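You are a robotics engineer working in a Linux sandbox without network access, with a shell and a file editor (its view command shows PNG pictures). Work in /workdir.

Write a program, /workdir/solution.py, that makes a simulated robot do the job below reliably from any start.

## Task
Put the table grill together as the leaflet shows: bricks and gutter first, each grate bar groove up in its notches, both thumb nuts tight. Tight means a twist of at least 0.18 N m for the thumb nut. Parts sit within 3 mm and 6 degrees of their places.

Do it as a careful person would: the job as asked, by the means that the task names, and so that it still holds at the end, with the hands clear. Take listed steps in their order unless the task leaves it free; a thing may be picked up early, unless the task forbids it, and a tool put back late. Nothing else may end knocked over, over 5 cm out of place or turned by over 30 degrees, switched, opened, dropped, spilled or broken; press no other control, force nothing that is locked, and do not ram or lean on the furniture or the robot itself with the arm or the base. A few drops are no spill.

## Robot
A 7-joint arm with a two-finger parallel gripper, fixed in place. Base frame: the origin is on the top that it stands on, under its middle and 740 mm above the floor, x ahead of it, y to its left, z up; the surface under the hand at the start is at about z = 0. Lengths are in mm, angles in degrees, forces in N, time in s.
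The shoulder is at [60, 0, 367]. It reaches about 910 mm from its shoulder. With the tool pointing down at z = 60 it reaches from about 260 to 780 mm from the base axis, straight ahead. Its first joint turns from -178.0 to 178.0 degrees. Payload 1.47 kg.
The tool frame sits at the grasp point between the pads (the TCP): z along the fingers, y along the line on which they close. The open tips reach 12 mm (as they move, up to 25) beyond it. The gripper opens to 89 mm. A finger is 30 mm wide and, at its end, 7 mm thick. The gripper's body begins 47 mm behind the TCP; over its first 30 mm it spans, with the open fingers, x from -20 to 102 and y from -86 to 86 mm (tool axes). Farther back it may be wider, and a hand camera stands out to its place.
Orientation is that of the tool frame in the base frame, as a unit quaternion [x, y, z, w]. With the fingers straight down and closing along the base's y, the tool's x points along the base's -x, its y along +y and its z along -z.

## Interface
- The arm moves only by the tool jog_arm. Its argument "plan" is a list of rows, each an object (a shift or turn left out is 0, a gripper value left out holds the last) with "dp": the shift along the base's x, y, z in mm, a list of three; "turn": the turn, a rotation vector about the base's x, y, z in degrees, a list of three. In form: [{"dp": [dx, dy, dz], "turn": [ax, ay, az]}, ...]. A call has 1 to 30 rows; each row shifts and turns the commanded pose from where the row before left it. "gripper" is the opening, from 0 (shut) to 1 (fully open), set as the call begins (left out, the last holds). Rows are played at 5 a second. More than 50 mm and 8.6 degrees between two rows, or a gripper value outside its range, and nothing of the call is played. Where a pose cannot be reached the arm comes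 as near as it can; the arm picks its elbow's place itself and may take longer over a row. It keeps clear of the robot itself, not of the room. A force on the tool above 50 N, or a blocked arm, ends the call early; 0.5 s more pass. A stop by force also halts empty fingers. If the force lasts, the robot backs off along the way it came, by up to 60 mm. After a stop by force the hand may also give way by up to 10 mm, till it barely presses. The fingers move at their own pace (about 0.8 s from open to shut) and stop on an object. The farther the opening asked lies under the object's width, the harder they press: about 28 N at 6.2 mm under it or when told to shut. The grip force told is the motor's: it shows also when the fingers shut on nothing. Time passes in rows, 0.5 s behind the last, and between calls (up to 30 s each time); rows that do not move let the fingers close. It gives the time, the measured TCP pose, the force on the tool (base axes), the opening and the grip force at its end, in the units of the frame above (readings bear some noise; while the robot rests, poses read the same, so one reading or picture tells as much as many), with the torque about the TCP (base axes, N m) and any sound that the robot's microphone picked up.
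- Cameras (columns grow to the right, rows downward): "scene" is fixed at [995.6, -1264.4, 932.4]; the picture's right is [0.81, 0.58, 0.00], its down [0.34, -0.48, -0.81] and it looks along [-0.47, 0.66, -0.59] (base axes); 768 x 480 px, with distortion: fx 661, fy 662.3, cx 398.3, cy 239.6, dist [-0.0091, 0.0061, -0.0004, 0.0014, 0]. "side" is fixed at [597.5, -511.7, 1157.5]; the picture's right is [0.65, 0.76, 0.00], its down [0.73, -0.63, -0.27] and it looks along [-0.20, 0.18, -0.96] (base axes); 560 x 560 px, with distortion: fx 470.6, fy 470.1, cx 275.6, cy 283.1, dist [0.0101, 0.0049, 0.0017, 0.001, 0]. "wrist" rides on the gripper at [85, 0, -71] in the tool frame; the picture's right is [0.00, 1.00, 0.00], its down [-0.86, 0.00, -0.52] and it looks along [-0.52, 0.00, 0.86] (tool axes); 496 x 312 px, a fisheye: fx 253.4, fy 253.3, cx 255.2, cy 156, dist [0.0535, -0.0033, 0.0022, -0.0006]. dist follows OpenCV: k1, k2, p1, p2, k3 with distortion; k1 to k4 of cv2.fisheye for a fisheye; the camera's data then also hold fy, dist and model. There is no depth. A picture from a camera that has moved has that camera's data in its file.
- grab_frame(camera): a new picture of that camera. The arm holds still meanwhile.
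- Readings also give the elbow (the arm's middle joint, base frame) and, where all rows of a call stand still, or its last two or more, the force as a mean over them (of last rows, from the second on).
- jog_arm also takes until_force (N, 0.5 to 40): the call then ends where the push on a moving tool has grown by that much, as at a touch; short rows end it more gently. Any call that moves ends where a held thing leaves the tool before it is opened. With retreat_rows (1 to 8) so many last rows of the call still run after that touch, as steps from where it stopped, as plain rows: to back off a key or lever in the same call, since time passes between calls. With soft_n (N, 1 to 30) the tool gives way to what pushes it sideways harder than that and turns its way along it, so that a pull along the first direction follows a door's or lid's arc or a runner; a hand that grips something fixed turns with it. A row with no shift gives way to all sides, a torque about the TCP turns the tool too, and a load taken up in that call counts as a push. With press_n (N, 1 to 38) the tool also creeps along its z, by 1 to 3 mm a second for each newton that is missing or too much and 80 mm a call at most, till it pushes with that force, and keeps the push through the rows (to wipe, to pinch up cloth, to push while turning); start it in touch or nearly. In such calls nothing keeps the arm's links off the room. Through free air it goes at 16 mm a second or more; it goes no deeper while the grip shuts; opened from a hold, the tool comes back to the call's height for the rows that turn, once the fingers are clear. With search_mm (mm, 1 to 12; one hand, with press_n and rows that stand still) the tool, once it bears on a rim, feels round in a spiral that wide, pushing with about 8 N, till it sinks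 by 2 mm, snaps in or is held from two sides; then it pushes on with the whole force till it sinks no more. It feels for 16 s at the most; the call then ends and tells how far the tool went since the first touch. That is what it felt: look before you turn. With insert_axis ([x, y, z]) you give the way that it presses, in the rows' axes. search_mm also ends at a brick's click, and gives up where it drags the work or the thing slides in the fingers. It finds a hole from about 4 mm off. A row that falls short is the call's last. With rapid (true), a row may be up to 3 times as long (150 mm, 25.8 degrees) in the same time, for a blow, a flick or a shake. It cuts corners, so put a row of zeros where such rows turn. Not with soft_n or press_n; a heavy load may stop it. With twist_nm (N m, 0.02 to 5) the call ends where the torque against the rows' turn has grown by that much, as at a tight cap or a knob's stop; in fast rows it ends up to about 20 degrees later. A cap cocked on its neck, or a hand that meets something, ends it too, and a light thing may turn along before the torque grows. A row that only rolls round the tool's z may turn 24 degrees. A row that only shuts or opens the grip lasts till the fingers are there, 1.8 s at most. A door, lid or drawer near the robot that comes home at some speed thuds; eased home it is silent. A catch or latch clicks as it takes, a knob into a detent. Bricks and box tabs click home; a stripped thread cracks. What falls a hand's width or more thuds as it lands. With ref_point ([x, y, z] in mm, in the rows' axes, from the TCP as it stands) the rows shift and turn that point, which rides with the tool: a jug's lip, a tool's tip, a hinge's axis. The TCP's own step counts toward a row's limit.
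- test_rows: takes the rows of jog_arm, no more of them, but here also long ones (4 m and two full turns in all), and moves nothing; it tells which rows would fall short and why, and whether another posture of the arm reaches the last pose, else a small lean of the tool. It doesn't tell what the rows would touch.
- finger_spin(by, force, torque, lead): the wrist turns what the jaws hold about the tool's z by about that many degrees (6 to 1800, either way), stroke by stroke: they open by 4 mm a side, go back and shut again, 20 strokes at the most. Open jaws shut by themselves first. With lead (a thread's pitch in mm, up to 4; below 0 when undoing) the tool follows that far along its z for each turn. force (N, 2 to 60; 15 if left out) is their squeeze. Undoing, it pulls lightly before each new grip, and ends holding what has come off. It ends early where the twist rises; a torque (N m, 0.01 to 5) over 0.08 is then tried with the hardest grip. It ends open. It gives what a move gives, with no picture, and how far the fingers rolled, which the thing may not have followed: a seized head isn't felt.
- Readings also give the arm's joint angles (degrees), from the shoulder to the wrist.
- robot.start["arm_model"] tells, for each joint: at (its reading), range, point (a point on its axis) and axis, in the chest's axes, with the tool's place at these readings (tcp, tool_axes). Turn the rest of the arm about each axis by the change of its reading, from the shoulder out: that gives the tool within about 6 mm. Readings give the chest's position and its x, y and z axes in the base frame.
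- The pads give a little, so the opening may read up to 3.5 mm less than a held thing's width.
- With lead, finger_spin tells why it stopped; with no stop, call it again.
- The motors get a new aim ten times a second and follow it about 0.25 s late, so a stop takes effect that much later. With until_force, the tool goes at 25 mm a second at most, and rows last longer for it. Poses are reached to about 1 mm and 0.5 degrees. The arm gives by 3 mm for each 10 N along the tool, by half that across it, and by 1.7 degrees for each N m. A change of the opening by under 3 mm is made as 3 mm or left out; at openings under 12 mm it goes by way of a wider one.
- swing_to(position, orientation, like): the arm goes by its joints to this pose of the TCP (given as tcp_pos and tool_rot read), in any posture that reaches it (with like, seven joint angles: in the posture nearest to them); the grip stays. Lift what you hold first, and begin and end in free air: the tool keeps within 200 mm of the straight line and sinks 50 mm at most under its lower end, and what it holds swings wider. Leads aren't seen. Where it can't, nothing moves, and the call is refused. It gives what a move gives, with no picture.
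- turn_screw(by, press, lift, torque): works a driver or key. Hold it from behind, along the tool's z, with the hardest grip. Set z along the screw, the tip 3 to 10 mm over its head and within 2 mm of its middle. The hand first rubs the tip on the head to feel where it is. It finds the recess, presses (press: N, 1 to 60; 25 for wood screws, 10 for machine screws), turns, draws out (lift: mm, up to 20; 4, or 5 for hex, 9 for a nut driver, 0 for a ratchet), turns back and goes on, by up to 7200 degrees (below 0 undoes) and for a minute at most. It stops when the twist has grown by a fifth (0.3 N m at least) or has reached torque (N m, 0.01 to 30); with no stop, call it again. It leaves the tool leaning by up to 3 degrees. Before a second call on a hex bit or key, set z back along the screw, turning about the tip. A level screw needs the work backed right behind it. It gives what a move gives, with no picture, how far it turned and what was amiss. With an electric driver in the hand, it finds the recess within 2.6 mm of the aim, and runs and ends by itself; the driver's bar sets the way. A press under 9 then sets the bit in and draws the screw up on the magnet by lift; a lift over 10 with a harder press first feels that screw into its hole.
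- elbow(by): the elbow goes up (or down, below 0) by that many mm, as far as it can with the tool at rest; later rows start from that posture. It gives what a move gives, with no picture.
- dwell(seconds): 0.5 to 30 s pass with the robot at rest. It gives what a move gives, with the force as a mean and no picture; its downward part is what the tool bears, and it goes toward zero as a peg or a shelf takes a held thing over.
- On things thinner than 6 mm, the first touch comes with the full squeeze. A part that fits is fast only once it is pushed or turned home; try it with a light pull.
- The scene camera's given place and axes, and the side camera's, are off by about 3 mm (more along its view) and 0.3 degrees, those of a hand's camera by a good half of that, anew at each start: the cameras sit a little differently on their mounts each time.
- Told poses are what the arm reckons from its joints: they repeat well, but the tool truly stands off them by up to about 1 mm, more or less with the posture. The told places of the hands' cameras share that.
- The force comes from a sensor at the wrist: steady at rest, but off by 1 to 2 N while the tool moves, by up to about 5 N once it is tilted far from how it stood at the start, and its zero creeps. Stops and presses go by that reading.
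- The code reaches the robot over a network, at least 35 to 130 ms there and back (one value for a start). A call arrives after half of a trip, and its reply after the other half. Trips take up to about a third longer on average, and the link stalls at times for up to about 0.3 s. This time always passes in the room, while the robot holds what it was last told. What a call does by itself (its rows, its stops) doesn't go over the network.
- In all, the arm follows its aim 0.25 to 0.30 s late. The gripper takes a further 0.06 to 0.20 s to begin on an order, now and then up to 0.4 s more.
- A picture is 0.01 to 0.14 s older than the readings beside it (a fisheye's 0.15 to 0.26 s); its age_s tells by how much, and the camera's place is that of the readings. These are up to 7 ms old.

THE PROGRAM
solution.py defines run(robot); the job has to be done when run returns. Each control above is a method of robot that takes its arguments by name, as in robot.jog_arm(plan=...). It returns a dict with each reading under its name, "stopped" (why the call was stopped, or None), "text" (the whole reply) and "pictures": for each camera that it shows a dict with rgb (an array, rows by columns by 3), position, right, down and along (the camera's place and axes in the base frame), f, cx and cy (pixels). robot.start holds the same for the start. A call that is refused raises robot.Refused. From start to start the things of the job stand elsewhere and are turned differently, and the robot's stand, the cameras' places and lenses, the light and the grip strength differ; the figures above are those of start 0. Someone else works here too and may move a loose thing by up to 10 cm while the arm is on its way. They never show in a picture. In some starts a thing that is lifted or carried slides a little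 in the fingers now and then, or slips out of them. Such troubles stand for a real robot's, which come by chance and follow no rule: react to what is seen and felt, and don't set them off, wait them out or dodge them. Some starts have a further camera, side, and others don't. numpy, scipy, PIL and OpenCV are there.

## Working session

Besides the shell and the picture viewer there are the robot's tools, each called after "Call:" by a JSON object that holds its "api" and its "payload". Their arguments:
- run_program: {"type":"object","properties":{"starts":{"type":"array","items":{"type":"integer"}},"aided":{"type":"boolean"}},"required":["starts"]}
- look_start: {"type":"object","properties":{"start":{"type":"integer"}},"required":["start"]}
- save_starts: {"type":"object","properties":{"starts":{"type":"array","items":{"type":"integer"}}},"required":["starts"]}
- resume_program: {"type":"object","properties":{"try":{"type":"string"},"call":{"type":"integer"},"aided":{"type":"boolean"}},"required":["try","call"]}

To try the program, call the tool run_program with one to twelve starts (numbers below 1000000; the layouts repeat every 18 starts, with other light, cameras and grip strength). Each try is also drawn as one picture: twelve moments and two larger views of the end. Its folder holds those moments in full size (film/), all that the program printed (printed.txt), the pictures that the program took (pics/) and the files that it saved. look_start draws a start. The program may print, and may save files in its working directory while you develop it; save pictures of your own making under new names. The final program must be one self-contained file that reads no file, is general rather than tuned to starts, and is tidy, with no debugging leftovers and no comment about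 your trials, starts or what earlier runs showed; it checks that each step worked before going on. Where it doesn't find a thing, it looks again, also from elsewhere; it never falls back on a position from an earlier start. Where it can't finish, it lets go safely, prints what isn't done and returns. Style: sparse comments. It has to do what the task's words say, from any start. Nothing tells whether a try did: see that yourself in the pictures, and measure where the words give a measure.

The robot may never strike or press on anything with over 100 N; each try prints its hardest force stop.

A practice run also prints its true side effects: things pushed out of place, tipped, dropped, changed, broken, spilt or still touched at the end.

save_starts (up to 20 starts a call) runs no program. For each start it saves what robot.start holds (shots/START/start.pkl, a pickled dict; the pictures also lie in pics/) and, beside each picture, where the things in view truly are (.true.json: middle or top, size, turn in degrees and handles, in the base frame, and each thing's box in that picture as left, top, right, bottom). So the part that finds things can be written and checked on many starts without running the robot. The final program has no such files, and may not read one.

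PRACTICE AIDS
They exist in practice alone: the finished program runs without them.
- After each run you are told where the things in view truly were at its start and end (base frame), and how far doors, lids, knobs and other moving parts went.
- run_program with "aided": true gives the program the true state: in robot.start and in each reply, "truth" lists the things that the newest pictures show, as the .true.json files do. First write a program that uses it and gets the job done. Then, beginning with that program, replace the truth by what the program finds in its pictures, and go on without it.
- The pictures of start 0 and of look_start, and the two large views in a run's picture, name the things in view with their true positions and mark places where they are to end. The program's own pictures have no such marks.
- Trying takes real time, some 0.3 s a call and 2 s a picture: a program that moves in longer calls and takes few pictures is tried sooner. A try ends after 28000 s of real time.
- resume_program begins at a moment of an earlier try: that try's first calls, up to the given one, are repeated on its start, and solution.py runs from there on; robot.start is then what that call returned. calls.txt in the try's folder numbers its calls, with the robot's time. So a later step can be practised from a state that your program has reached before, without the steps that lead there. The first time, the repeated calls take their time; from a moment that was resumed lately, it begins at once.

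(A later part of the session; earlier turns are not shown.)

```bash
cd /workdir && cat src/a_geometry.py src/b_models.py src/c_arm.py
```

```text
"""Assembles the table grill, guided by the wrist camera and the wrist's force sensor."""
import contextlib
import copy
import functools
import itertools
from dataclasses import dataclass
from typing import Callable

import cv2
import numpy as np
from scipy.spatial.transform import Rotation

inv = np.linalg.inv
norm = np.linalg.norm
CORNERS = np.array(list(itertools.product((-1, 1), repeat=3)))


class Trouble(Exception):
    """A step cannot be done."""


class Lost(Trouble):
    """The held part has left the fingers."""


class UpsideDown(Trouble):
    """The held nut has missed its thread."""


class Barred(Trouble):
    """The arm has no way to a pose."""


# Poses are 4 x 4 matrices, in mm and degrees.

def rigid(position, rotation):
    pose = np.tile(np.eye(4), np.shape(rotation)[:-2] + (1, 1))
    pose[..., :3, :3], pose[..., :3, 3] = rotation, position
    return pose


def frame(x=0.0, y=0.0, z=0.0, yaw=0.0, pitch=0.0, roll=0.0):
    return rigid((x, y, z), Rotation.from_euler("ZYX", (yaw, pitch, roll), degrees=True).as_matrix())


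def downward(x, y, z, yaw, pitch=0.0, roll=0.0):
    """Tool pose with its camera side toward yaw; pitch swings the fingers to that side."""
    return frame(x, y, z, yaw, roll=180) @ frame(pitch=pitch, roll=roll)


def from_vector(vector):
    return rigid(vector[..., :3], Rotation.from_rotvec(vector[..., 3:], degrees=True).as_matrix())


def to_vector(pose):
    return np.r_[pose[:3, 3], Rotation.from_matrix(pose[:3, :3]).as_rotvec(degrees=True)]


def difference(start, end):
    """Shift and turn from one pose to another, along the base's axes."""
    return to_vector(rigid(end[:3, 3] - start[:3, 3], end[:3, :3] @ start[:3, :3].T))


def apply(pose, points):
    return np.asarray(points, float) @ pose[:3, :3].T + pose[:3, 3]


def raised(pose, height):
    return frame(z=height) @ pose


def shift(length, bearing):
    return frame(*apply(frame(yaw=bearing), (length, 0, 0)))


def heading(pose):
    return np.degrees(np.arctan2(pose[1, 0], pose[0, 0]))


def tilt(pose):
    return np.degrees(np.arccos(np.clip(pose[2, 2], -1, 1)))


def unit(vectors):
    return vectors / (norm(vectors, axis=-1, keepdims=True) + 1e-9)


def wrap(angle):
    return (angle + 180) % 360 - 180


def cuboids(*rows, mirror=""):
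    """Cuboids from rows (x0, x1, y0, y1, z0, z1), with their mirror images in the named axes."""
    boxes = np.array(rows, float).reshape(-1, 3, 2)
    for axis in map("xyz".index, mirror):
        images = boxes.copy()
        images[:, axis] = -boxes[:, axis, ::-1]
        boxes = np.unique(np.vstack([boxes, images]), axis=0)
    return boxes


def distance(points, boxes):
    """Signed distance of each point from a union of cuboids."""
    out = np.abs(points[:, None] - boxes.mean(2)) - np.diff(boxes)[..., 0] / 2
    return (norm(np.maximum(out, 0), axis=2) + np.minimum(out.max(2), 0)).min(1)


def blocked(points, eye, boxes):
    """Which points are hidden from the eye by the cuboids."""
    rays = eye - points
    rays[np.abs(rays) < 1e-6] = 1e-6
    cuts = (boxes + (0.06, -0.06) - points[:, None, :, None]) / rays[:, None, :, None]
    enter, leave = cuts.min(3).max(2), cuts.max(3).min(2)
    return ((leave > enter) & (leave > 0) & (enter < 1)).any(1)


def line(start, end, step=2.5):
    """Rows of (point, direction) along a straight edge."""
    start, span = np.array(start, float), np.subtract(end, start)
    count = max(2, round(norm(span) / step))
    points = start + span * (np.arange(count)[:, None] + 0.5) / count
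    return np.c_[points, np.tile(span / norm(span), (count, 1))]


def circle(x, z, radius, count):
    angles = np.linspace(0, 2 * np.pi, count, endpoint=False)
    cos, sin, zero = np.cos(angles), np.sin(angles), np.zeros(count)
    return np.c_[x + radius * cos, radius * sin, z + zero, -sin, cos, zero]


def outline(boxes, step=2.5):
    """Rows of (point, direction) along the convex edges of a union of cuboids."""
    rows = []
    for box, axis, (i, j) in itertools.product(boxes, range(3), itertools.product((0, 1), repeat=2)):
        if box[axis, 1] - box[axis, 0] < 5:
            continue
        b, c = (axis + 1) % 3, (axis + 2) % 3
        ends = np.zeros((2, 3))
        ends[:, axis], ends[:, b], ends[:, c] = box[axis], box[b, i], box[c, j]
        edge = line(*ends, step)
        around = [p * np.eye(3)[b] + q * np.eye(3)[c] for p in (-0.1, 0.1) for q in (-0.1, 0.1)]
        filled = sum(distance(edge[:, :3] + shift, boxes) < 0 for shift in around)
        rows.append(edge[filled == 1])
    return np.vstack(rows)


class Shape:
    """A solid of cuboids and the edges that pictures show of it; `core` is what hides those."""

    def __init__(self, solid, edges=None, core=None):
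        self.solid = solid
        self.core = solid if core is None else core
        self.edges = edges
        self.footprint = (self.core if self.core.any() else solid) * [[1], [1], [0]] + [[0, 0], [0, 0], [-99, 99]]
        self.skin = np.vstack([outline(solid, 5)[:, :3], solid.mean(2)])
        self.bounds = np.stack([solid[:, :, 0].min(0), solid[:, :, 1].max(0)], 1)[None]
        self.corners = np.array(list(itertools.product(*self.bounds[0])))

    def showing(self, edges):
        other = copy.copy(self)
        other.edges = edges
        return other

    def bottom(self, pose):
        return apply(pose, self.skin)[:, 2].min()

    def cover(self):
        """Points that lie within the shape as seen from above, and points just around it."""
        x, y = np.meshgrid(*(np.arange(low - 10, high + 10.1, 2) for low, high in self.bounds[0, :2]))
        points = np.c_[x.ravel(), y.ravel(), np.zeros(x.size)]
        depth = distance(points, self.footprint)
        return points[depth < -0.9], points[(depth > 3.9) & (depth < 10)]


def gap(shape, pose, other, other_pose, limit=15.0):
    """Distance between two shapes, up to the limit."""
    least = limit
    for a, b, between in ((shape, other, inv(other_pose) @ pose), (other, shape, inv(pose) @ other_pose)):
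        points = apply(between, a.skin)
        points = points[distance(points, b.bounds) < limit]
        if len(points):
            least = min(least, distance(points, b.solid).min())
    return least


FULL_OPENING = 88.8
STRAIGHTEST_ELBOW = 35
CAMERA_PLACE = (85, 0, -71)
WRIST = (0, 0, -270)


def tips(opening):
    """How far the finger tips stand beyond the TCP."""
    return np.sqrt(55 ** 2 - (opening / 2 - 9) ** 2) - 29.9


@functools.cache
def hand(opening):
    y, z = opening / 2, tips(opening)
    fingers = cuboids((-15.5, 15.5, y, y + 7, z - 38, z), (-8.5, 8.5, y, y + 13.5, z - 38, z - 8),
                      (-15, 15, y + 1, y + 18, z - 53, z - 38), (-14.5, 14.5, y / 2, y + 33, z - 68, z - 50),
                      (-7, 7, y + 26, y + 53, z - 90, z - 62), (-24, 33, -53, 53, -110, -47), mirror="y")
    rest = cuboids((-58, -30, -18, 18, -122, -80), (66, 114, -16, 16, -102, -64), (-40, 66, -45, 45, -180, -100))
    return Shape(np.vstack([fingers, rest]), core=fingers + (-1.5, 1.5))


def firebox():
    """x runs from ear to ear and y toward the back wall; the origin is on the table."""
    body = cuboids((126.3, 130, -85, 85, 26, 78), (126.3, 130, -85, -69, 78, 100), (126.3, 130, -61, 21, 78, 100),
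                   (126.3, 130, 29, 85, 78, 100), (-126.3, 126.3, 81, 85, 26, 100), (-126.3, 126.3, -85, -81, 26, 74),
                   (-126.3, 126.3, -81, 81, 26, 29.5), (130, 178, -50, 50, 73, 76),
                   (-120.5, 120.5, 28.2, 30.7, 29.5, 35), (-120.5, 120.5, -30.7, -28.2, 29.5, 35),
                   (38.3, 40.9, -28.2, 28.2, 29.5, 35), (118, 120.5, -28.2, 28.2, 29.5, 35),
                   (100, 124, -132.8, -85, 43, 46), (121.2, 124, -130, -101.8, 46, 58),
                   (100, 124, -132.8, -130, 46, 58), (100, 124, -101.8, -99, 46, 58),
                   (96.5, 111.2, 90, 92.5, 62, 96), (111.2, 114.4, 85, 92.5, 62, 99.5), mirror="x")
    pegs = cuboids((161, 167, -3, 3, 76, 116), (161.5, 166.5, 32.5, 37.5, 76, 89), mirror="xy")
    return Shape(np.vstack([body, pegs]), outline(body, 4))


def rail():
    teeth = [(x - 6, x + 6, -3, 3, 20, 29) for x in (0, 30, 60, 90)]
    solid = cuboids((-125, 125, -3, 3, 0, 14), (-135, 135, -3, 3, 14, 20), (114, 135, -3, 3, 20, 29), *teeth,
                    mirror="x")
    return Shape(solid, outline(solid))


def block(length, width, height):
    solid = cuboids((-length / 2, length / 2, -width / 2, width / 2, 0, height))
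    return Shape(solid, outline(solid))


def rack(*rows):
    solid = cuboids(*rows, mirror="xy")
    return Shape(solid, outline(solid, 4))


def handle():
    shape = block(110, 24, 24)
    shape.edges = np.vstack([shape.edges] + [circle(x, 24, 3.65, 10) for x in (-35, 0, 35)])
    return shape


def nut():
    solid = cuboids((-13, 13, -5, 5, 4, 16), (-5, 5, -13, 13, 4, 16), (-10.5, 10.5, -10.5, 10.5, 4, 16),
                    (-7, 7, -7, 7, 0, 4))
    core = cuboids((-12, 12, -4, 4, 4, 16), (-4, 4, -12, 12, 4, 16), (-9, 9, -9, 9, 4, 16), (-5.5, 5.5, -5.5, 5.5, 0, 4))
    return Shape(solid, np.vstack([circle(0, 16, 13, 32), circle(0, 16, 3.5, 12)]), core)


def gutter():
    solid = cuboids((-120, 120, -13, 13, 0, 1.5), (-120, 120, 10.5, 13, 0, 22), (117.5, 120, -13, 13, 0, 22),
                    mirror="xy")
    filled = block(240, 26, 22)
    return Shape(solid, filled.edges, core=filled.solid)


def shield():
    solid = cuboids((-110, 110, -1.5, 1.5, 0, 80), (-110, 110, -4, 4, 80, 88))
    caps = np.vstack([circle(x, 85, 3.3, 20) for x in (-106.3, 106.3)])
    rim = [line((-106, y, 85), (106, y, 85)) for y in (-3.3, 3.3)] + [caps[np.abs(caps[:, 0]) > 107.5]]
    return Shape(solid, np.vstack(rim), core=cuboids((-109, 109, -1.5, 1.5, 0, 80), (-107, 107, -3, 3, 80, 85)))


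def bar():
    solid = cuboids((-95, 95, -8, 8, 0, 16), (-41, 41, -3, 3, -5, 0))
    core = cuboids((-95, 95, -8, 8, 0, 8), (-95, 95, 7, 8, 8, 16), mirror="y")
    edges = outline(solid[:1])
    grooves = [line((x, 0, 9), (x, y, 16), 1.5) for x in (-95, 95) for y in (-6.2, 6.2)]
    return Shape(solid, np.vstack([edges[(edges[:, 4] == 0) | (edges[:, 2] == 0)], *grooves]), core)


def ramp(value, low, high):
    return np.clip((value - low) / (high - low), 0, 1)


def yellowish(red, green, blue):
    return ramp((green - blue) / (green + blue), 0.02, 0.06)


def creamy(red, green, blue):
    return yellowish(red, green, blue) * ramp(red, 70, 140)


def golden(red, green, blue):
    return ramp((green - blue) / (green + blue), 0.1, 0.2)


def brassy(red, green, blue):
    return ramp((green - blue) / (green + blue) - (red - green) / (red + green), 0.04, 0.16) * ramp(green, 35, 65)


def reddish(red, green, blue):
    return ramp((red - green) / (red + green), 0.02, 0.07) * ramp((red - blue) / (red + blue), 0, 0.04)


def dark(red, green, blue):
    return 1 - blue / 255


def silvery(red, green, blue):
    return ramp(np.abs((red - blue) / (red + blue) + 0.02), 0.11, 0.05) * ramp(red, 40, 200)


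class Grip:
    """Where the shut finger tips meet on a part. `pose` is the tool's to the part, `held` the part's to the tool.

    A grip with a `lie` is given in that frame, and is meant for a part that has fallen.
    """

    def __init__(self, width, spare, tip, yaw=0, pitch=0, roll=0, cost=0, lie=None):
        base, aside = np.eye(4) if lie is None else lie, 1.5 * np.sign(tip[1]) * (yaw == 0)
        self.pose = base @ frame(y=aside) @ downward(*tip, yaw, pitch, roll) @ frame(z=-tips(width))
        self.held = frame(z=tips(width)) @ inv(base @ downward(*tip, yaw, pitch))
        self.width, self.opening, self.release = width, min(round(width + spare, 1), 88), width + min(spare, 7)
        self.cost, self.lie = cost, lie


def tugs(width, places, sides=(0,)):
    return [Grip(width, 10, (x, y, 4 + 15.5 * np.sin(np.radians(pitch))), pitch=pitch, cost=pitch / 10 + abs(x) / 40)
            for x in places for y in sides for pitch in (0, 30, 60)]


def teeth_grips():
    """Grips by which a leaning or flat rail can be taken up and held upright."""
    grips = [Grip(72, 10, (0, 0, 21.4), yaw, lie=np.eye(4)) for yaw in (90, -90)]
    for yaw, pitch in itertools.product((90, -90), (25, 32, 40)):
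        angle = np.radians(pitch)
        y, z = 15.5 * np.cos(angle) - 2, 20.7 + 5 * np.tan(angle) - 15.5 * np.sin(angle)
        grips.append(Grip(72, 8, (0, y * np.sign(yaw), z), yaw, -pitch, lie=np.eye(4)))
    return grips


@dataclass(eq=False)
class Kind:
    """A sort of part. Its frame is at the middle of its underside, with x along its length."""

    name: str
    shape: Shape
    levels: tuple  # heights of the edges to search for
    colour: Callable
    merit: float  # what the search's score and the share of matching edges have to reach together
    rest: float  # height at which it waits
    seats: list  # poses in the firebox's frame
    entry: float  # it can catch from this far above its seat
    slack: float  # and is past all catches at this height
    grips: list
    tugs: list = ()  # grips for drawing it out from under something
    turns: tuple = (0, 180)
    play: tuple = ()  # how far it may sit off in the fingers, along and about the tool's axes
    hollows: range = ()  # places along its length where its top is hollow
    marks: np.ndarray = None  # edges that tell which side is up
    blanks: np.ndarray = None  # lines beside those that show no edge
    rescues: list = ()  # grips by which it goes from a fall straight to its seat
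    reversible: bool = False
    teeth: float = 0  # how much of its height is not solid

    @property
    def size(self):
        return self.shape.bounds[0, :, 1] * (2, 2, 1)

    def middle(self, pose):
        return apply(pose, (0, 0, self.size[2] / 2))

    def rolled(self, pose, angle):
        axis = frame(z=(self.size[2] - self.teeth) / 2)
        return pose @ axis @ frame(roll=angle) @ inv(axis)

    def twins(self, pose):
        """The poses, turned about its upright axis, in which it looks the same as in this one."""
        return [pose @ frame(yaw=yaw) for yaw in self.turns]

    def lies(self):
        """For each way to lay it down, the frame at the middle of what is then its underside, and its size there."""
        turns, (low, high) = Rotation.create_group("O").as_matrix().round(), self.shape.bounds[0].T
        return [(rigid((low + high) / 2, turn) @ frame(z=-size[2] / 2), size)
                for turn, size in zip(turns, (high - low) @ np.abs(turns))]

    def topside(self, pose):
        """The lie that is nearest to level in this pose, with x along its length, and its size."""
        return min(((lie, size) for lie, size in self.lies if size[0] >= size[1]), key=lambda each: tilt(pose @ each[0]))

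    def grounded(self, pose):
        """The pose, laid flat if it all but lies on the table."""
        lie, size = self.topside(pose)
        side = pose @ lie
        if apply(side, CORNERS * size * (0.5, 0.5, 0))[:, 2].max() < (2.5 if size[0] > 50 else 6):
            return frame(*side[:2, 3], 0, heading(side)) @ inv(lie)
        return pose

    def fetching_grips(self):
        grips = []
        for lie, (length, width, height) in self.lies:
            leans = ((0, 0), (20, 0), (40, 0), (0, -20), (0, 20))
            for share, (pitch, roll), (depth, spare) in itertools.product((0, -0.15, 0.15, -0.3, 0.3), leans,
                                                                          ((14, 16), (14, 10), (9, 10))):
                z = max(height - depth, 1.2) + 15.5 * np.sin(np.radians(pitch))
                cost = abs(share) * length / 10 + (pitch + 3 * abs(roll)) / 20 + (30 - depth - spare) / 4
                if width < 78:
                    grips.append(Grip(width, spare + abs(roll) * depth / 30, (share * length, 0, z), 0, pitch, roll,
                                      cost + (width > length), lie))
        return grips

    def tipping_grips(self):
        """Grips that hold it both lying and stood on its end."""
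        return [Grip(width, spare, (min(12, length / 2 - 13), 0, max(13, height - 6)), 0, 50, 0, (22 - spare) / 5, lie)
                for lie, (length, width, height) in self.lies if width < 78 and length > 1.5 * height
                for spare in (22, 12)]


class Round(Kind):
    """A nut: it stands on its hub, lies on its top or stands on its rim."""

    upright, inverted, on_rim = np.eye(4), frame(z=16, roll=180), frame(13, 0, 8, pitch=-90)

    def fetching_grips(self):
        holds = [(self.upright, 0, 0, 4), (self.upright, 0, 0, 9), (self.upright, 20, 0, 9), (self.upright, 40, 0, 11),
                 (self.inverted, 0, 0, 2), (self.inverted, 0, 0, 6), (self.on_rim, 0, 0, 9)]
        grips = [Grip(25.5, spare, (x, 0, z), 0, pitch, 0, (16 - spare + pitch / 10 + z) / 4, lie)
                 for lie, pitch, x, z in holds for spare in (16, 9)]
        return grips + [Grip(16, 10, (0, 0, z), 90, cost=z / 3, lie=self.on_rim) for z in (10, 17)]

    def tipping_grips(self):
        return [Grip(25.5, spare, (x, 0, 14.6), 0, 60, 0, (16 - spare) / 4, lie)
                for lie, x in ((self.upright, 4), (self.inverted, 4.5)) for spare in (16, 9)]


@dataclass(eq=False)
class Part:
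    kind: Kind
    pose: np.ndarray
    seat: np.ndarray = None
    held: np.ndarray = None
    insertions: int = 0


FIREBOX = firebox()
FIREBOX_TOP = FIREBOX.showing(FIREBOX.edges[FIREBOX.edges[:, 2] > 40])
ROBOT_FOOT = Shape(cuboids((-140, 139, -128, 140, 71, 103)))
RAIL_RACK = rack((-82, 82, -61.5, 61.5, 0, 6), (58, 82, 3.5, 41.5, 6, 25), (58, 82, 48.5, 61.5, 6, 25))
BAR_RACK = rack((56, 74, -150, 150, 0, 12), (-56, 56, 128, 147, 0, 8))
# The fireplace's face and its crank, from the firebox's place along the base's axes.
FIREPLACE = cuboids((-400, 700, 485, 700, 0, 1000), (115, 195, 395, 485, 445, 485))

BRICK = Kind("firebrick", block(74, 54, 22), (22,), creamy, 1.9, 0,
             [frame(x, 0, 29.5) for x in (0, -79.4, 79.4)], 5.5, 2.8,
             [Grip(54, spare, (0, 0, height), cost=(12 - spare + height - 10) / 4)
              for spare in (12, 7) for height in (10, 14.5)], tugs(54, (0, -20, -35, 20, 35)),
             play=(1, 0.3, 2, 0.1, 0.2, 0.3), reversible=True)
GUTTER = Kind("fat gutter", gutter(), (22,), silvery, 1.8, 0, [frame(0, -116, 46)], 12, 6,
              [Grip(2.5, 10, (0, side * 11.75, 9), roll=roll, cost=abs(roll) / 3)
               for side in (-1, 1) for roll in (0, -5, 5)], tugs(2.5, (-45, -90, 45, 90), (-11.75, 11.75)),
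              hollows=range(-104, 105, 8),
              marks=np.vstack([line((-117, y, z), (117, y, z)) for y in (-10.3, 10.3) for z in (1.7, 22)]))
RAIL = Kind("notched rail", rail(), (29, 20), golden, 1.35, 6, [frame(0, y, 64) for y in (-65, 25)], 22, 6,
            [Grip(72, 8, (0, 0, 21.4), yaw=90)], play=(0, 0.3, 2, 0.5, 0.1, 0.5), rescues=teeth_grips(), teeth=9)
BAR = Kind("grate bar", bar(), (16,), silvery, 1.6, 12, [frame(x, -20, 84, 90) for x in range(-105, 106, 30)], 9, 2.5,
           [Grip(16, 10, (0, 0, z), pitch=pitch, cost=pitch / 5) for z, pitch in ((8.5, 0), (10, 15), (12.5, 30))],
           hollows=range(-87, 88, 6),
           marks=np.vstack([line((-38, y, -5), (38, y, -5)) for y in (-3, 3)]),
           blanks=np.vstack([line((x, y, -5), (1.8 * x, y, -5)) for x in (-46, 46) for y in (-3, 3)]))
SHIELD = Kind("wind shield", shield(), (85,), silvery, 1.85, 6, [frame(0, 87.5, 65)], 35, 6,
              [Grip(8, 14, (x, 0, 70), cost=abs(x) / 4) for x in (0, -30, 30)],
              rescues=[Grip(8, 20, (x, 0, 70), cost=abs(x) / 4, lie=np.eye(4)) for x in (0, -30, 30)])
HANDLE = Kind("handle", handle(), (24,), reddish, 1.9, 0, [frame(x, 0, 76, 90) for x in (-163.5, 163.5)], 40, 6,
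              [Grip(24, spare, (0, 0, 9), cost=(14 - spare) / 4) for spare in (14, 7)], tugs(24, (0, -25, -45, 25, 45)),
              play=(1, 0.3, 1, 0.1, 0.2, 0.3), hollows=range(-35, 36, 35), reversible=True)
NUT = Round("thumb nut", nut(), (16,), yellowish, 2.1, 0, [frame(x, 0, 100) for x in (-163.5, 163.5)], 16, 9,
            [Grip(25.5, spare, (0, 0, 4), cost=(13 - spare) / 4) for spare in (13, 8)], tugs(25.5, (-8, 0, 8)),
            tuple(range(0, 360, 30)), play=(0, 0.3, 0.5, 0.1, 0.2, 0.3),
            marks=np.vstack([circle(0, 4, 13, 32), circle(0, 0, 8, 24), circle(0, 0, 3.5, 12)]))
LEAFLET_ORDER = (BRICK, GUTTER, RAIL, BAR, SHIELD, HANDLE, NUT)


class Arm:
    """The robot's motions. `pose` is where the tool is, `aim` where it was sent, `holding` the width of what it holds."""

    def __init__(self, robot):
        self.robot = robot
        self.model = {key: np.array(value) for key, value in robot.start["arm_model"].items()}
        self.chest = np.array(robot.start["chest position"])
        self.holding = None
        self.barred, self.keep_out = [], None
        self.read(robot.start)
        self.aim = self.pose

    def read(self, reply):
        self.pose = rigid(reply["tcp_pos"], Rotation.from_quat(reply["tool_rot"]).as_matrix())
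        self.width = reply["gripper_width"]
        self.force = np.array(reply["ft_force"])
        self.torque = np.array(reply["wrist_torque"])
        self.joints = np.array(reply["joint angles"])
        self.stopped = reply["stopped"] or "out of reach" * ("out of reach" in reply["text"])
        if self.stopped:
            self.aim = self.pose
        if self.holding and ("left the tool" in self.stopped or self.width < self.holding / 2):
            self.holding = None
            raise Lost("a part slipped out of the fingers")

    def forward(self, joints):
        """The tool's pose at these joint angles, and each joint's axis and a point on it."""
        model, chain, axes, points = self.model, frame(*self.chest), [], []
        for axis, point, turn in zip(model["axis"], model["point"], np.radians(joints - model["at"])):
            axes.append(chain[:3, :3] @ axis)
            points.append(apply(chain, point))
            rotation = cv2.Rodrigues(axis * turn)[0]
            chain = chain @ rigid(point - rotation @ point, rotation)
        return chain @ rigid(model["tcp"], model["tool_axes"].T), np.array(axes), np.array(points)

    def spine(self, joints):
        """Points within the wrist and the forearm."""
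        pose, axes, points = self.forward(joints)
        return np.vstack([apply(pose, WRIST), points[4] - np.outer(range(0, 281, 35), axes[4])])

    def is_clear(self, joints):
        return self.keep_out is None or distance(self.spine(joints), self.keep_out).min() > 45

    def posture(self, pose):
        """Joint angles, elbow up and well inside their ranges, that reach the pose; else None."""
        if any(norm(difference(pose, other)) < 20 for other in self.barred):
            return None
        x, y = pose[:2, 3]
        bearing = np.degrees(np.arctan2(y, x - self.model["point"][0, 0]))
        swivel = 48 * ramp(x, 350, 430) * ramp(y, -130, -50)  # keeps the forearm away from the fireplace
        joints = np.array([bearing - swivel, 15, swivel, 115, 0, 50, wrap(bearing - heading(pose))])
        low, high = (self.model["range"] + (2, -2)).T
        low[3] = STRAIGHTEST_ELBOW
        low[6], high[6] = low[6] + swivel / 3, high[6] - swivel / 3  # near its end the robot would swing the elbow out
        weight = np.array([1, 1, 1, 200, 200, 200])
        for _ in range(30):
            reached, axes, points = self.forward(joints)
            jacobian = np.c_[np.cross(axes, reached[:3, 3] - points), axes].T
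            error = difference(reached, pose)
            if np.abs(error).max() < 0.2:
                return joints if self.is_clear(joints) else None
            error[3:] = np.radians(error[3:])
            system = np.vstack([jacobian * weight[:, None], np.diag([5, 5, 60, 5, 15, 5, 5])])
            step = np.degrees(np.linalg.lstsq(system, np.r_[error * weight, np.zeros(7)], rcond=None)[0])
            joints = np.clip(joints + step * min(1, 25 / np.abs(step).max()), low, high)
        return None

    def leg(self, pose, joints):
        """Goes to the pose by the joints. False if the robot finds no way or is stopped."""
        try:
            reply = self.robot.swing_to(position=pose[:3, 3].tolist(), like=joints.tolist(),
                                        orientation=Rotation.from_matrix(pose[:3, :3]).as_quat().tolist())
        except self.robot.Refused:
            return False
        self.aim = pose
        self.read(reply)
        return not self.stopped

    def swing(self, pose):
        """Goes to the pose through free air: around what it has to keep out of, and in short legs if it must."""
        joints, self.stopped = self.posture(pose), ""
        if joints is None:
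            raise Barred("a pose is out of reach")
        way, height = np.linspace(self.joints, joints, 9)[1:-1], min(self.pose[2, 3], pose[2, 3])
        if not all(map(self.is_clear, way)):
            detour = frame(y=-130) @ self.forward(way[3])[0]
            if (between := self.posture(detour)) is not None:
                self.leg(detour, between)
        if self.leg(pose, joints):
            return
        for between in np.linspace(self.joints, joints, 5)[1:-1]:
            tool = self.forward(between)[0]
            if self.stopped or not self.leg(raised(tool, max(0, height + 40 - tool[2, 3])), between):
                break
        if self.stopped or not self.leg(pose, joints):
            self.barred.append(pose)
            raise Barred("the arm found no way to a pose")

    def move(self, pose, step=30.0, **options):
        """Goes straight to the pose. False if the move was stopped short."""
        start, change, self.aim = self.aim, difference(self.aim, pose), pose
        count = int(np.ceil(max(norm(change[:3]) / step, norm(change[3:]) / 6, 1)))
        rows = [{"dp": (change[:3] / count).tolist(), "turn": (change[3:] / count).tolist()}] * count
        for first in range(0, count, 30):
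            self.read(self.robot.jog_arm(plan=rows[first:first + 30], **options))
            if "row's line" in self.stopped:
                done = np.clip(difference(start, self.pose)[:3] @ change[:3] / (change[:3] @ change[:3] + 1e-6), 0, 1)
                self.aim = rigid(start[:3, 3] + done * change[:3], from_vector(done * change)[:3, :3] @ start[:3, :3])
            if self.stopped:
                return False
        return True

    def move_to_height(self, height, step=30.0, **options):
        return self.move(raised(self.aim, height - self.aim[2, 3]), step, **options)

    def wait(self, rows=2, **options):
        self.read(self.robot.jog_arm(plan=[{"dp": [0, 0, 0]}] * rows, **options))

    def grip(self, opening):
        self.holding = None
        self.wait(3, gripper=min(1.0, opening / FULL_OPENING))

    def picture(self):
        return self.robot.grab_frame(camera="wrist")["pictures"]["wrist"]
```

View /workdir/v/a.png

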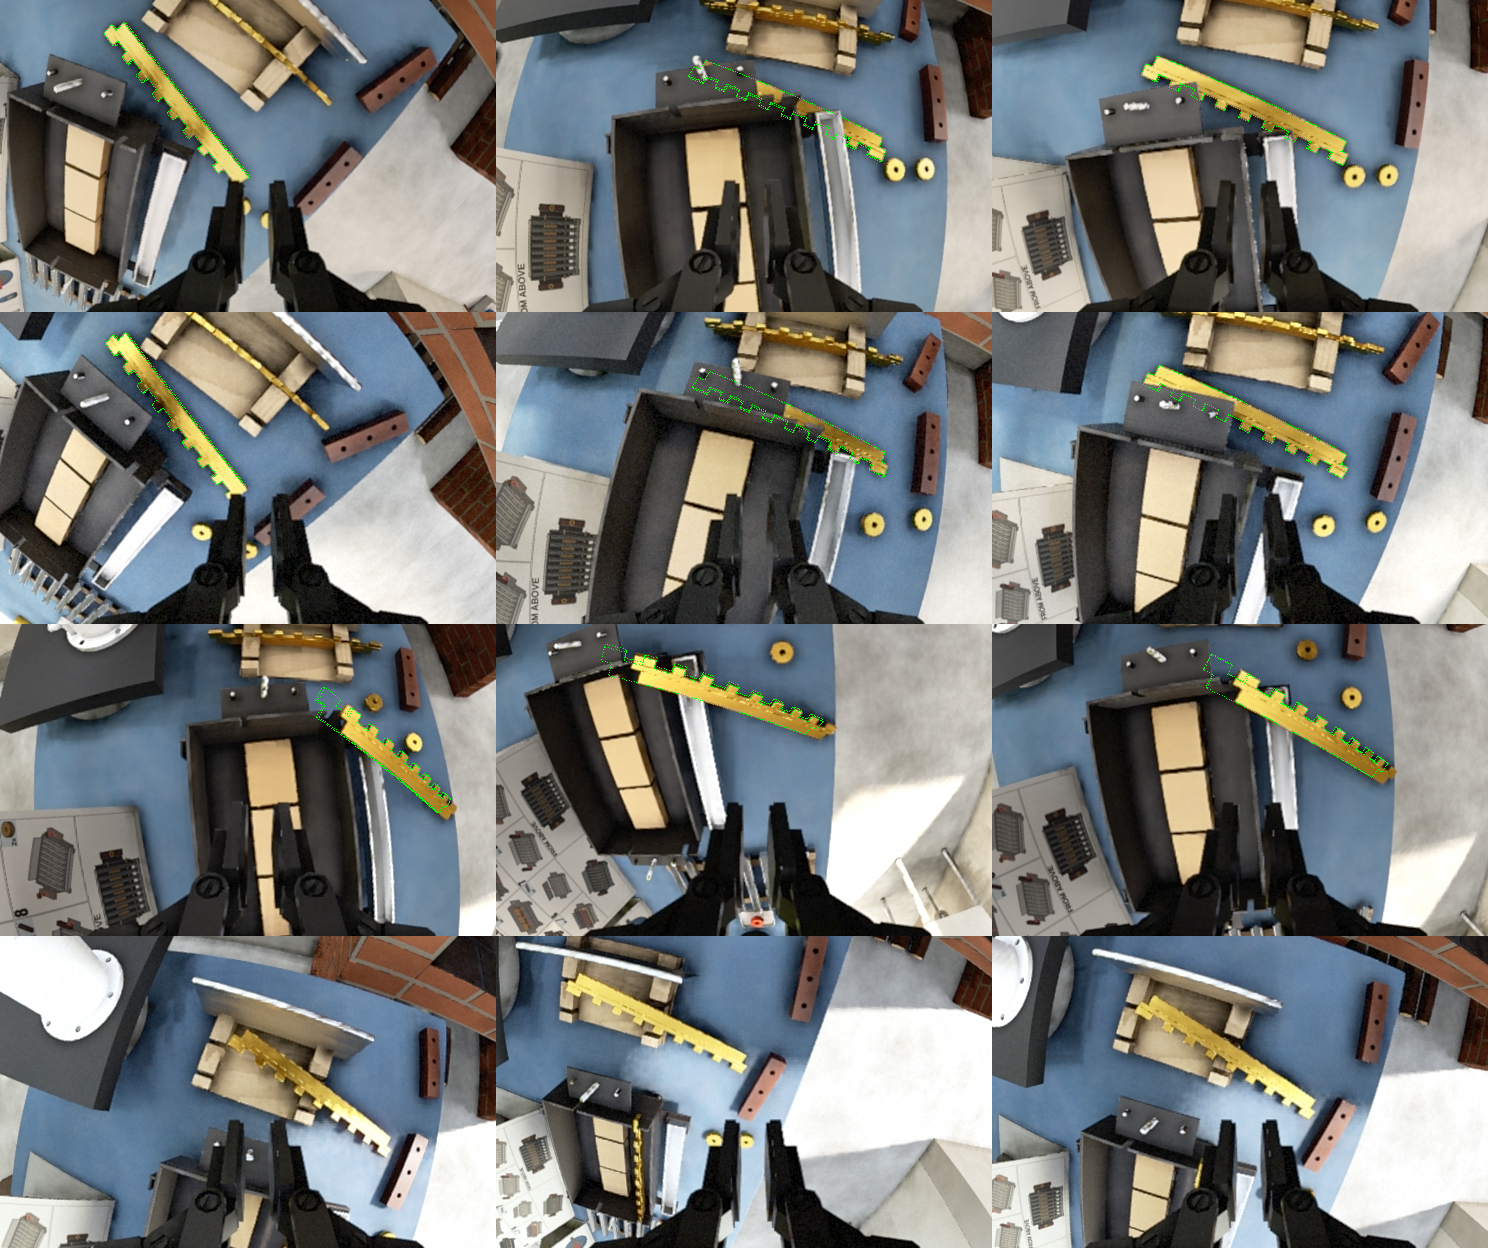

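```bash
cd /workdir && cat vw.py sr.py fp.py dr.py | head -150; cat src/t_debug.py
```

```text
"""vw.py run:call ... : the whole views of sightings with the found pose"""
exec(open('/workdir/off.py').read())
ims=[]
for a in sys.argv[1:]:
    r,n=a.split(':');r=r.replace('_','_start');d=pickle.load(open(f'runs/{r}/drop{int(n):04d}.pkl','rb'));kind=LEAFLET_ORDER[d['kind']]
    row=[draw(loadview(r,k),[(kind.shape,d['found'])] if d['found'] is not False else [],1) for k in d['views']]
    ims+=row+[0*row[0]]*(3-len(row))
sheet(ims,3)
"""sr.py run:call ...: Sighting.result offline"""
exec(open("/workdir/se.py").read().split("def one(d)")[0])
def one(a):
    r,n=a.split(':');d=next(d for d in drops(r.replace('_','_start')) if int(d['name'][3:])==int(n));S=build(d);t0=time.time();kind=d['kind'];L=[]
    st=S.settle
    def settle(p):
        q=st(p);L.append(f'{q[1]:.2f}/t{tilt(q[0]):.0f}');return q
    S.settle=settle;p=S.result()
    if p is None: return f'{a} none {L}'
    t=truthof(d,p);return f"{a} {kind.middle(p).round()} t{tilt(p):.0f} "+(f"e{norm(np.array(t['centre'])-kind.middle(p)):.0f}/t{t['tilt']}" if t else '')+f' {L} {time.time()-t0:.0f}s'
from multiprocessing import Pool
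with Pool(2) as p: print(*p.map(one,sys.argv[1:],1),sep='\n')
"""fp.py run:call ... : offline set_right on a stored sighting"""
import os
os.environ['OMP_NUM_THREADS']=os.environ['OPENBLAS_NUM_THREADS']='1'
exec(open('/workdir/off.py').read())
def one(a):
    r,n=a.split(':');r=r.replace('_','_start');d=pickle.load(open(f'runs/{r}/drop{int(n):04d}.pkl','rb'));kind=LEAFLET_ORDER[d['kind']]
    job=loadjob(loadview(r,d['views'][0]).state);job.racks=loadjob(firststate('runs/'+r)).racks;part=job.parts[d['part']];part.pose=kind.grounded(d['found']);out=[]
    B=inv(job.box);t0=time.time()
    def transfer(part,plan):
        tool=plan.take@plan.grip.pose;out.append(f'T cost {plan.grip.cost:.1f} room {job.room(tool,plan.grip.opening,part):.1f} lean {180-tilt(tool):.0f} -> t{tilt(plan.goal):.0f}');part.pose=job.box@plan.goal;return True
    job.transfer=transfer;job.hover=lambda *a:None;job.fill=lambda s,p,plan:out.append(f'FILL {kind.rescues.index(plan.grip)}')
    job.shove=lambda part,tool,ch:out.append(f'SHOVE at {apply(B,tool[:3,3]).round()} by {(B[:3,:3]@ch[:3,3]).round()}')
    job.draw_out=lambda part,grip,tool,ch:out.append(f"TUG lean {180-tilt(tool):.0f} by {(B[:3,:3]@ch[:3,3]).round()}")
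    s=f'{a} {kind.name[-5:]} {apply(B,kind.middle(part.pose)).round()} t{tilt(part.pose):.0f} head {job.headroom(part,part.pose):.0f} '
    try:
        if job.is_settled(part): out.append('settled')
        else: job.set_right(part,job.vacant(kind)[0])
    except Trouble as e: out.append(str(e))
    return s+'; '.join(out)+f' {time.time()-t0:.0f}s'
from multiprocessing import Pool
with Pool(2) as p: print(*p.map(one,sys.argv[1:],1),sep='\n')
"""one line per fall"""
import sys,re,glob
tot=[0,0]
for d in sorted(sum((glob.glob(f'/workdir/runs/{p}*') for p in sys.argv[1].split(',')),[])):
    cur=None;out=[];err=''
    for l in open(d+'/log.txt'):
        if l.startswith('FORCED'): f=l.split()[-1]; cur=(cur or '')+f' <F{f}>'
        elif 'left the tool' in l: cur=(cur or '')+' <slip>'
        if l.startswith('FELL'): cur=(cur or '')+f' {l.split()[1]}:'+l.split(' from')[0].split()[-1]
        if cur is None: continue
        if l.startswith('SIGHT'):
            m=re.search(r'(True|False) \[.*?\] \[(.*?)\] h (\S+) tilt (\S+) y_z (\S+) true (.*)',l)
            p=[float(x) for x in m.group(2).split()];t=eval(m.group(6))
            bad=t and sum((a-b)**2 for a,b in zip(p,t[0]))>64
            cur+=' s' if m.group(1)=='False' else f' S({p[0]:.0f},{p[1]:.0f},{p[2]:.0f},t{m.group(4)})'+('?' if bad else '') if 'S(' not in cur.split('T')[-1] or bad else ' S'
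        if l.startswith('TRANSFER'): cur+=' T' if 'True' in l else ' t'
        if l.startswith('DRAWN') or l.startswith('SHOVE'): cur+=' D'
        if l.startswith('  LOWER False'): cur+=' L!'
        if l.startswith('  SEATED False'): cur+=' NS'
        if l.startswith('  TRY') and 'nut' in cur: last=float(l.split(']')[0].split()[-1].strip('['))
        if l.startswith('  LOWER True') and 'nut' in cur and abs(last)>0.5: cur+=f' z{last:.0f}'
        if l.startswith('REFUSED'): cur+=' REF'
        if 'leant' in l: cur+=' LEANT'
        if l.startswith('DONE'):
            ok='GAVEUP' not in l;tot[ok]+=1
            out.append(('  ok ' if ok else '  XX ')+re.sub(r'( s){3,}',lambda m:f' s*{len(m.group(0))//2}',cur)+('' if ok else ' '+l.split('Trouble:')[1].strip()[-22:]));cur=None
        if 'Trouble:' in l or 'Error' in l: err=l.strip()[-70:]
    if cur: out.append('  XX '+re.sub(r'( s){3,}',lambda m:f' s*{len(m.group(0))//2}',cur)+' END '+err);tot[0]+=1
    print(d.split('/')[-1]);print('\n'.join(o[:520] for o in out if len(sys.argv)<3 or 'XX' in o or '?' in o))
print('failed, ok',tot)


import pickle, time, os, traceback
np.set_printoptions(precision=2, suppress=True, linewidth=200)
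LOG = open('log.txt', 'w'); VIEWS = []; NCALL = [0]; T0 = time.time()
def log(*a): print(*a, file=LOG, flush=True)
def v6(p): return to_vector(p)
KNOWN = ("joints allow a turn about the tool's z of", 'stopped', 'text', 't', 'tcp_pos', 'tool_rot', 'ft_force', 'mean force', 'wrist_torque', 'gripper_width', 'gripper_force', 'joint angles', 'elbow', 'chest position', 'chest axes', 'pictures', 'truth')
class Proxy:
    def __init__(s, r): s.r = r; s.start = r.start; s.Refused = r.Refused; s._g = 0
    def __getattr__(s, n):
        def call(**k):
            NCALL[0] += 1
            try: r = getattr(s.r, n)(**k)
            except s.Refused as e: log('REFUSED', NCALL[0], n, np.round(k.get('position', 0)), np.round(k.get('like', 0)), e); raise
            if n != 'grab_frame':
                if n == 'finger_spin': log('    TEXT', r['stopped'])
                o = {a: b for a, b in k.items() if a not in ('plan', 'like', 'orientation', 'position')}
                log(f"    #{NCALL[0]} t={r.get('t')} {n} {len(k.get('plan', ()))} {o} p={r['tcp_pos']} w={r['gripper_width']}/{r['gripper_force']} F={r['ft_force']} M={r['wrist_torque']}" + (f" J={np.round(r['joint angles']).astype(int)}" if n == 'swing_to' or r['tcp_pos'][1] > -170 else ''), (r['stopped'] or '')[:70],
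                    *[f'{a}={b}' for a, b in r.items() if a not in KNOWN and 'stopped' not in a])
            s.last = r; s.grip = r.get('gripper_force', getattr(s, '_g', 0)); s._g = s.grip
            return r
        return call
def spy(owner, name, fmt):
    f = owner[name] if isinstance(owner, dict) else getattr(owner, name)
    def g(*a, **k):
        r = f(*a, **k)
        try: fmt(r, *a, **k)
        except Exception: log(traceback.format_exc())
        return r
    if isinstance(owner, dict): owner[name] = g
    else: setattr(owner, name, g)
def state(job):
    return dict(newracks=True, correction=job.correction, box=job.box, area=job.area, racks=[(s is BAR_RACK, p) for s, p in job.racks], model=job.arm.model, chest=job.arm.chest, aim=job.arm.aim,
                parts=[(LEAFLET_ORDER.index(p.kind), p.pose, p.seat) for p in job.parts])
def on_look(view, job, *a):
    view.n = NCALL[0]
    pickle.dump(dict(pic=job.arm.robot.last['pictures']['wrist'], pose=job.arm.pose, w=job.arm.width, state=state(job), truth=job.arm.robot.last.get('truth')), open(f'view{NCALL[0]:04d}.pkl', 'wb'))
    log(f'  LOOK {NCALL[0]}', 'aim error', difference(job.arm.aim, job.arm.pose))
    for t in job.arm.robot.last.get('truth') or ():
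        c = apply(inv(job.arm.pose), t['centre'])
        if norm(c) < 85 and job.arm.robot.grip > 5: log('  TRUE in hand', t['name'], c, 'yaw %.0f' % ((t['yaw'] - heading(job.arm.pose) + 45) % 90 - 45), 'tilt', t['tilt'])
spy(Job, 'look', on_look)
def shape_name(s): return next((k.name for k in LEAFLET_ORDER if k.shape is s), 'box')
def on_refine(r, views, shape, pose, spread, things=(), axes=np.eye(4), credit=0):
    if len(views) > 1: return
    log(f'  refine {shape_name(shape)} share {r[1]:.2f} change', v6(inv(pose @ axes) @ r[0] @ axes), 'at', r[0][:3, 3], '%.2f' % heading(r[0]))
    pickle.dump((views[0].n, shape_name(shape), pose, r[0]), open('fits.pkl', 'ab'))
spy(globals(), 'refine', on_refine)
spy(globals(), 'slide', lambda r, view, shape, pose, *a: log('  slide %.2f' % (inv(pose) @ r)[0, 3]))
spy(globals(), 'search', lambda r, view, shape, *a: log('  search', shape_name(shape), np.array([x[0] for x in r])))
spy(Job, 'plan', lambda r, job, part, grips, *a, **k: log(f'  plan {part.kind.name}', r and f'grip {grips.index(r.grip)} take psi %.0f give psi %.0f' % (heading(r.take @ r.grip.pose), heading(job.box @ r.goal @ r.grip.pose))))
spy(Job, 'refind_firebox', lambda r, job, part: log('  REFIND'))
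_lower = Job.lower
def lower(job, goal, entry, slack):
    arm = job.arm; mv = arm.move; tries = []
    def move(pose, step=30.0, **o):
        r = mv(pose, step, **o)
        if o.get('until_force') == 1.5:
            d = difference(goal, arm.pose); R = job.box[:3, :3].T
            tries.append(1); log('  TRY uvz', R @ d[:3], 'rot', R @ d[3:], 'F', R @ arm.force, 'M', R @ arm.torque)
        return r
    arm.move = move
    try: r = _lower(job, goal, entry, slack)
    finally: del arm.move
    log('  LOWER', r, len(tries))
    if r and FEEL and entry in (12, 22, 35) and arm.holding:
        home = arm.aim; arm.move(raised(home, 4)); mid = arm.aim; out = []
        for axis in (0, 1):
            e = job.box[:3, axis]; ends = []
            for sign in (1, -1):
                arm.move(frame(*e * 3.5 * sign) @ mid, step=0.5, until_force=1.5)
                ends.append(difference(goal, arm.pose)[:3] @ e); arm.move(mid)
            out += ['uv'[axis], np.array(ends), 'mid %.2f' % np.mean(ends)]
        log('  WINDOW', entry, *out); arm.move(home, step=1)
    return r
Job.lower = lower
spy(Job, 'pick', lambda r, job, part, grip: log('  HELD', r))
spy(Job, 'find_in_hand', lambda r, job, view, part: log('  INHAND', part.kind.name, '0 lifted'))
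spy(Job, 'is_still_there', lambda r, job, part: log('  THERE', part.kind.name, r))
spy(Job, 'draw_out', lambda r, job, part, *a: log('DRAWN', part.kind.name))
spy(Job, 'put_down', lambda r, *a: log('PUT BACK'))
spy(Job, 'is_seated', lambda r, *a: log('  SEATED', r))
_prepare = Job.prepare
def prepare(job):
    _prepare(job)
Job.prepare = prepare
FEEL = False; EXTRA = []
def on_install(r, job, kind):
    log(f'DONE {kind.name} call {NCALL[0]} real {time.time() - T0:.0f}')
    pickle.dump(state(job), open(f'state{NCALL[0]:04d}.pkl', 'wb'))
spy(Job, 'install', on_install)
spy(Job, 'prepare', lambda r, job: (log('PREPARED call', NCALL[0], v6(job.correction), [job.missing(k) for k in LEAFLET_ORDER]), pickle.dump(state(job), open(f'state{NCALL[0]:04d}.pkl', 'wb'))))
def restore(robot, path):
    s = pickle.load(open(path, 'rb')); robot.start = dict(robot.start, arm_model=s['model']); robot.start['chest position'] = s['chest']
    NCALL[0] = int(path[-8:-4]); job = Job(robot); job.arm.aim = s['aim']
    job.correction, job.box, job.area, job.racks = s['correction'], s['box'], s['area'], [(BAR_RACK if k else RAIL_RACK, p) for k, p in s['racks']]
    if not s.get('newracks'): job.racks = [(r, frame(*np.mean(P, 0)[:2, 3], 0, heading(P[0]))) for r in (RAIL_RACK, BAR_RACK) if (P := [p for a, p in job.racks[:11] if a is r and (r is RAIL_RACK or p[1, 3] < -400)])]
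    job.arm.keep_out = FIREPLACE + job.box[:3, 3:]
    job.parts = [Part(LEAFLET_ORDER[k], p, None if q is None else min(LEAFLET_ORDER[k].seats, key=lambda x: norm(x - q))) for k, p, q in s['parts']]
    return job
def desc(kind, p): return f'{kind.middle(p).round(1)} h {heading(p):.0f} tilt {tilt(p):.0f} y_z {p[2, 1]:.2f}'
def true_near(job, kind, p):
    T = [t for t in job.arm.robot.last.get('truth') or () if kind.name.split()[-1] in t['name']]
    t = min(T, key=lambda t: norm(np.array(t['centre']) - kind.middle(p)), default=None)
    return t and (t['centre'], t['yaw'], t['tilt'])
_around = Job.look_around
def around(job, kind, pose):
    views = _around(job, kind, pose); job.seen = [v.n for v in views]; return views
Job.look_around = around
_sight = Job.sight
def sight(job, part):
    guess = part.pose; r = _sight(job, part)
    log('SIGHT', part.kind.name, r, job.seen, desc(part.kind, part.pose), 'true', true_near(job, part.kind, part.pose))
    pickle.dump(dict(kind=LEAFLET_ORDER.index(part.kind), fell=guess, found=r and part.pose, views=job.seen, truth=job.arm.robot.last.get('truth'), part=job.parts.index(part), label=LABEL[0]), open(f'drop{NCALL[0]:04d}.pkl', 'wb'))
    return r
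Job.sight = sight; LABEL = [None]
spy(Sighting, 'discover', lambda r, *a: log('  discover', np.array([x[0] for x in r])))
spy(Sighting, 'settle', lambda r, *a: log('  settle %.2f' % r[1]))
spy(NutSighting, 'settle', lambda r, *a: log('  nutspot %.2f' % r[0], r[1][:3, 3].round()) if r[0] > 0.5 else 0)
spy(NutSighting, 'snap', lambda r, *a: log('  nutsnap %.2f' % r[1], desc(NUT, r[0])))
spy(Job, 'shove', lambda r, job, part, tool, change: log('SHOVE', part.kind.name, tool[:3, 3], change[:2, 3]))
spy(Job, 'is_settled', lambda r, job, part: log('SETTLED', r, part.seat is not None))
spy(Job, 'transfer', lambda r, job, part, plan: log('TRANSFER', r, desc(part.kind, job.box @ plan.goal)))
_retrieve = Job.retrieve
CURRENT = [None]
def retrieve(job, part, seat):
    CURRENT[0] = part
    log('FELL', NCALL[0], part.kind.name, 'from', part.pose[:3, 3].round()); pickle.dump(dict(state(job), fallen=job.parts.index(part)), open(f'state{NCALL[0]:04d}.pkl', 'wb'))
    _retrieve(job, part, seat)
Job.retrieve = retrieve
_insert = Job.insert
def insert(job, part, goal):
    """Lets the held part fall somewhere on its way, if the test asks for it."""
    key = (part.kind.name, len(job.vacant(part.kind)))
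    COUNT[key] = COUNT.get(key, 0) + 1
    if COUNT[key] <= REPEAT: DROPPED.discard(key)
    if not DROPS or key in DROPPED or RNG[0].random() > DROPS.get(part.kind, 0):
        DROPPED.add(key); return _insert(job, part, goal)
    DROPPED.add(key); arm, rng = job.arm, RNG[0]
    end = job.above(job.box @ goal @ inv(part.held), part.kind, job.box @ goal)
    j0, j1, f = arm.posture(arm.aim), arm.posture(end), np.clip(rng.uniform(-0.3, FMAX), 0, 1)
    arm.swing(arm.forward(j0 + f * (j1 - j0))[0]); arm.holding = None
    arm.wait(5, gripper=min(1, (arm.width + 30) / 88)); log('FORCED', part.kind.name, 'f %.2f' % f)
    raise Lost('forced')
Job.insert = insert; COUNT = {}; REPEAT = 1; DROPS = None; DROPPED = set(); RNG = [None]
def rolltest(job, kind):
    """Lays a part on the bench in each roll, and looks at it."""
    part = max(job.loose(kind), key=lambda each: norm(each.pose[:2, 3]))
    LABEL[0] = part.pose; ok = job.sight(part); LABEL[0] = None
    part.pose = frame(*kind.middle(part.pose)[:2], kind.rest, heading(part.pose))
    plan = job.plan_transfer(part, [g for g in kind.fetching_grips if tilt(g.lie) < 1], np.eye(4), kind.tipping_grips)
    if not plan or not job.transfer(part, plan): log('ROLLTEST no fetch'); return
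    for angle in (90, 180, -90, 0):
        now = [g for g in kind.tipping_grips if tilt(part.pose @ g.lie) < 25]
        then = [g for g in kind.tipping_grips if tilt(frame(roll=angle) @ g.lie) < 1]
        plan = job.plan_transfer(part, now, frame(pitch=90), then)
        if not plan or not job.transfer(part, plan): log('ROLLTEST failed'); return
        plan = job.plan_transfer(part, then, np.eye(4), kind.tipping_grips)
        if not plan or not job.transfer(part, plan): log('ROLLTEST failed'); return
        LABEL[0] = want = part.pose; job.sight(part); LABEL[0] = None
        log('ROLL', kind.name, angle, 'error', difference(want @ frame(z=kind.size[2] / 2), part.pose @ frame(z=kind.size[2] / 2)))
        part.pose = min((kind.rolled(part.pose @ frame(yaw=y), a) for a in (0, 90, 180, 270) for y in (0, 180)), key=lambda p: norm(difference(want, p)[3:]))
    job.is_settled(part)
ROLLS = (); SKIP = (); FMAX = 1.1; NOSPIN = False
_tighten = Job.tighten
Job.tighten = lambda job: setattr(job.arm, "holding", None) if NOSPIN else _tighten(job)
def run(robot):
    robot = Proxy(robot); RNG[0] = np.random.default_rng(int(robot.start['pictures']['wrist']['rgb'].sum()) if 'wrist' in robot.start['pictures'] else 0)
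    try:
        if RESUME:
            job = restore(robot, RESUME); fallen = pickle.load(open(RESUME, 'rb')).get('fallen')
            if fallen is not None:
                part = job.parts[fallen]; DROPPED.add((part.kind.name, len(job.vacant(part.kind)))); job.retrieve(part, job.vacant(part.kind)[0])
        else: job = Job(robot); job.prepare()
        for kind in LEAFLET_ORDER[:UPTO]:
            if kind in SKIP: continue
            if kind in ROLLS: rolltest(job, kind)
            while job.vacant(kind):
                try: job.install(kind)
                except Trouble as e:
                    if not DROPS or kind is RAIL or job.arm.holding or 'stopped' in str(e): raise
                    log(f'DONE {kind.name} GAVEUP {NCALL[0]} Trouble: {e}'); job.look(); robot.grab_frame(camera='scene')
                    if CURRENT[0] in job.parts: job.parts.remove(CURRENT[0]); job.racks.append((kind.shape, CURRENT[0].pose))
                    job.parts.append(Part(kind, np.eye(4), job.vacant(kind)[0]))
        for kind in LEAFLET_ORDER[UPTO:]:
            if kind in ROLLS: rolltest(job, kind)
    except Exception:
        log(traceback.format_exc()); print(traceback.format_exc()[-100:]); robot.grab_frame(camera='scene')
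    job.withdraw(); print([len(job.vacant(k)) for k in LEAFLET_ORDER])
```

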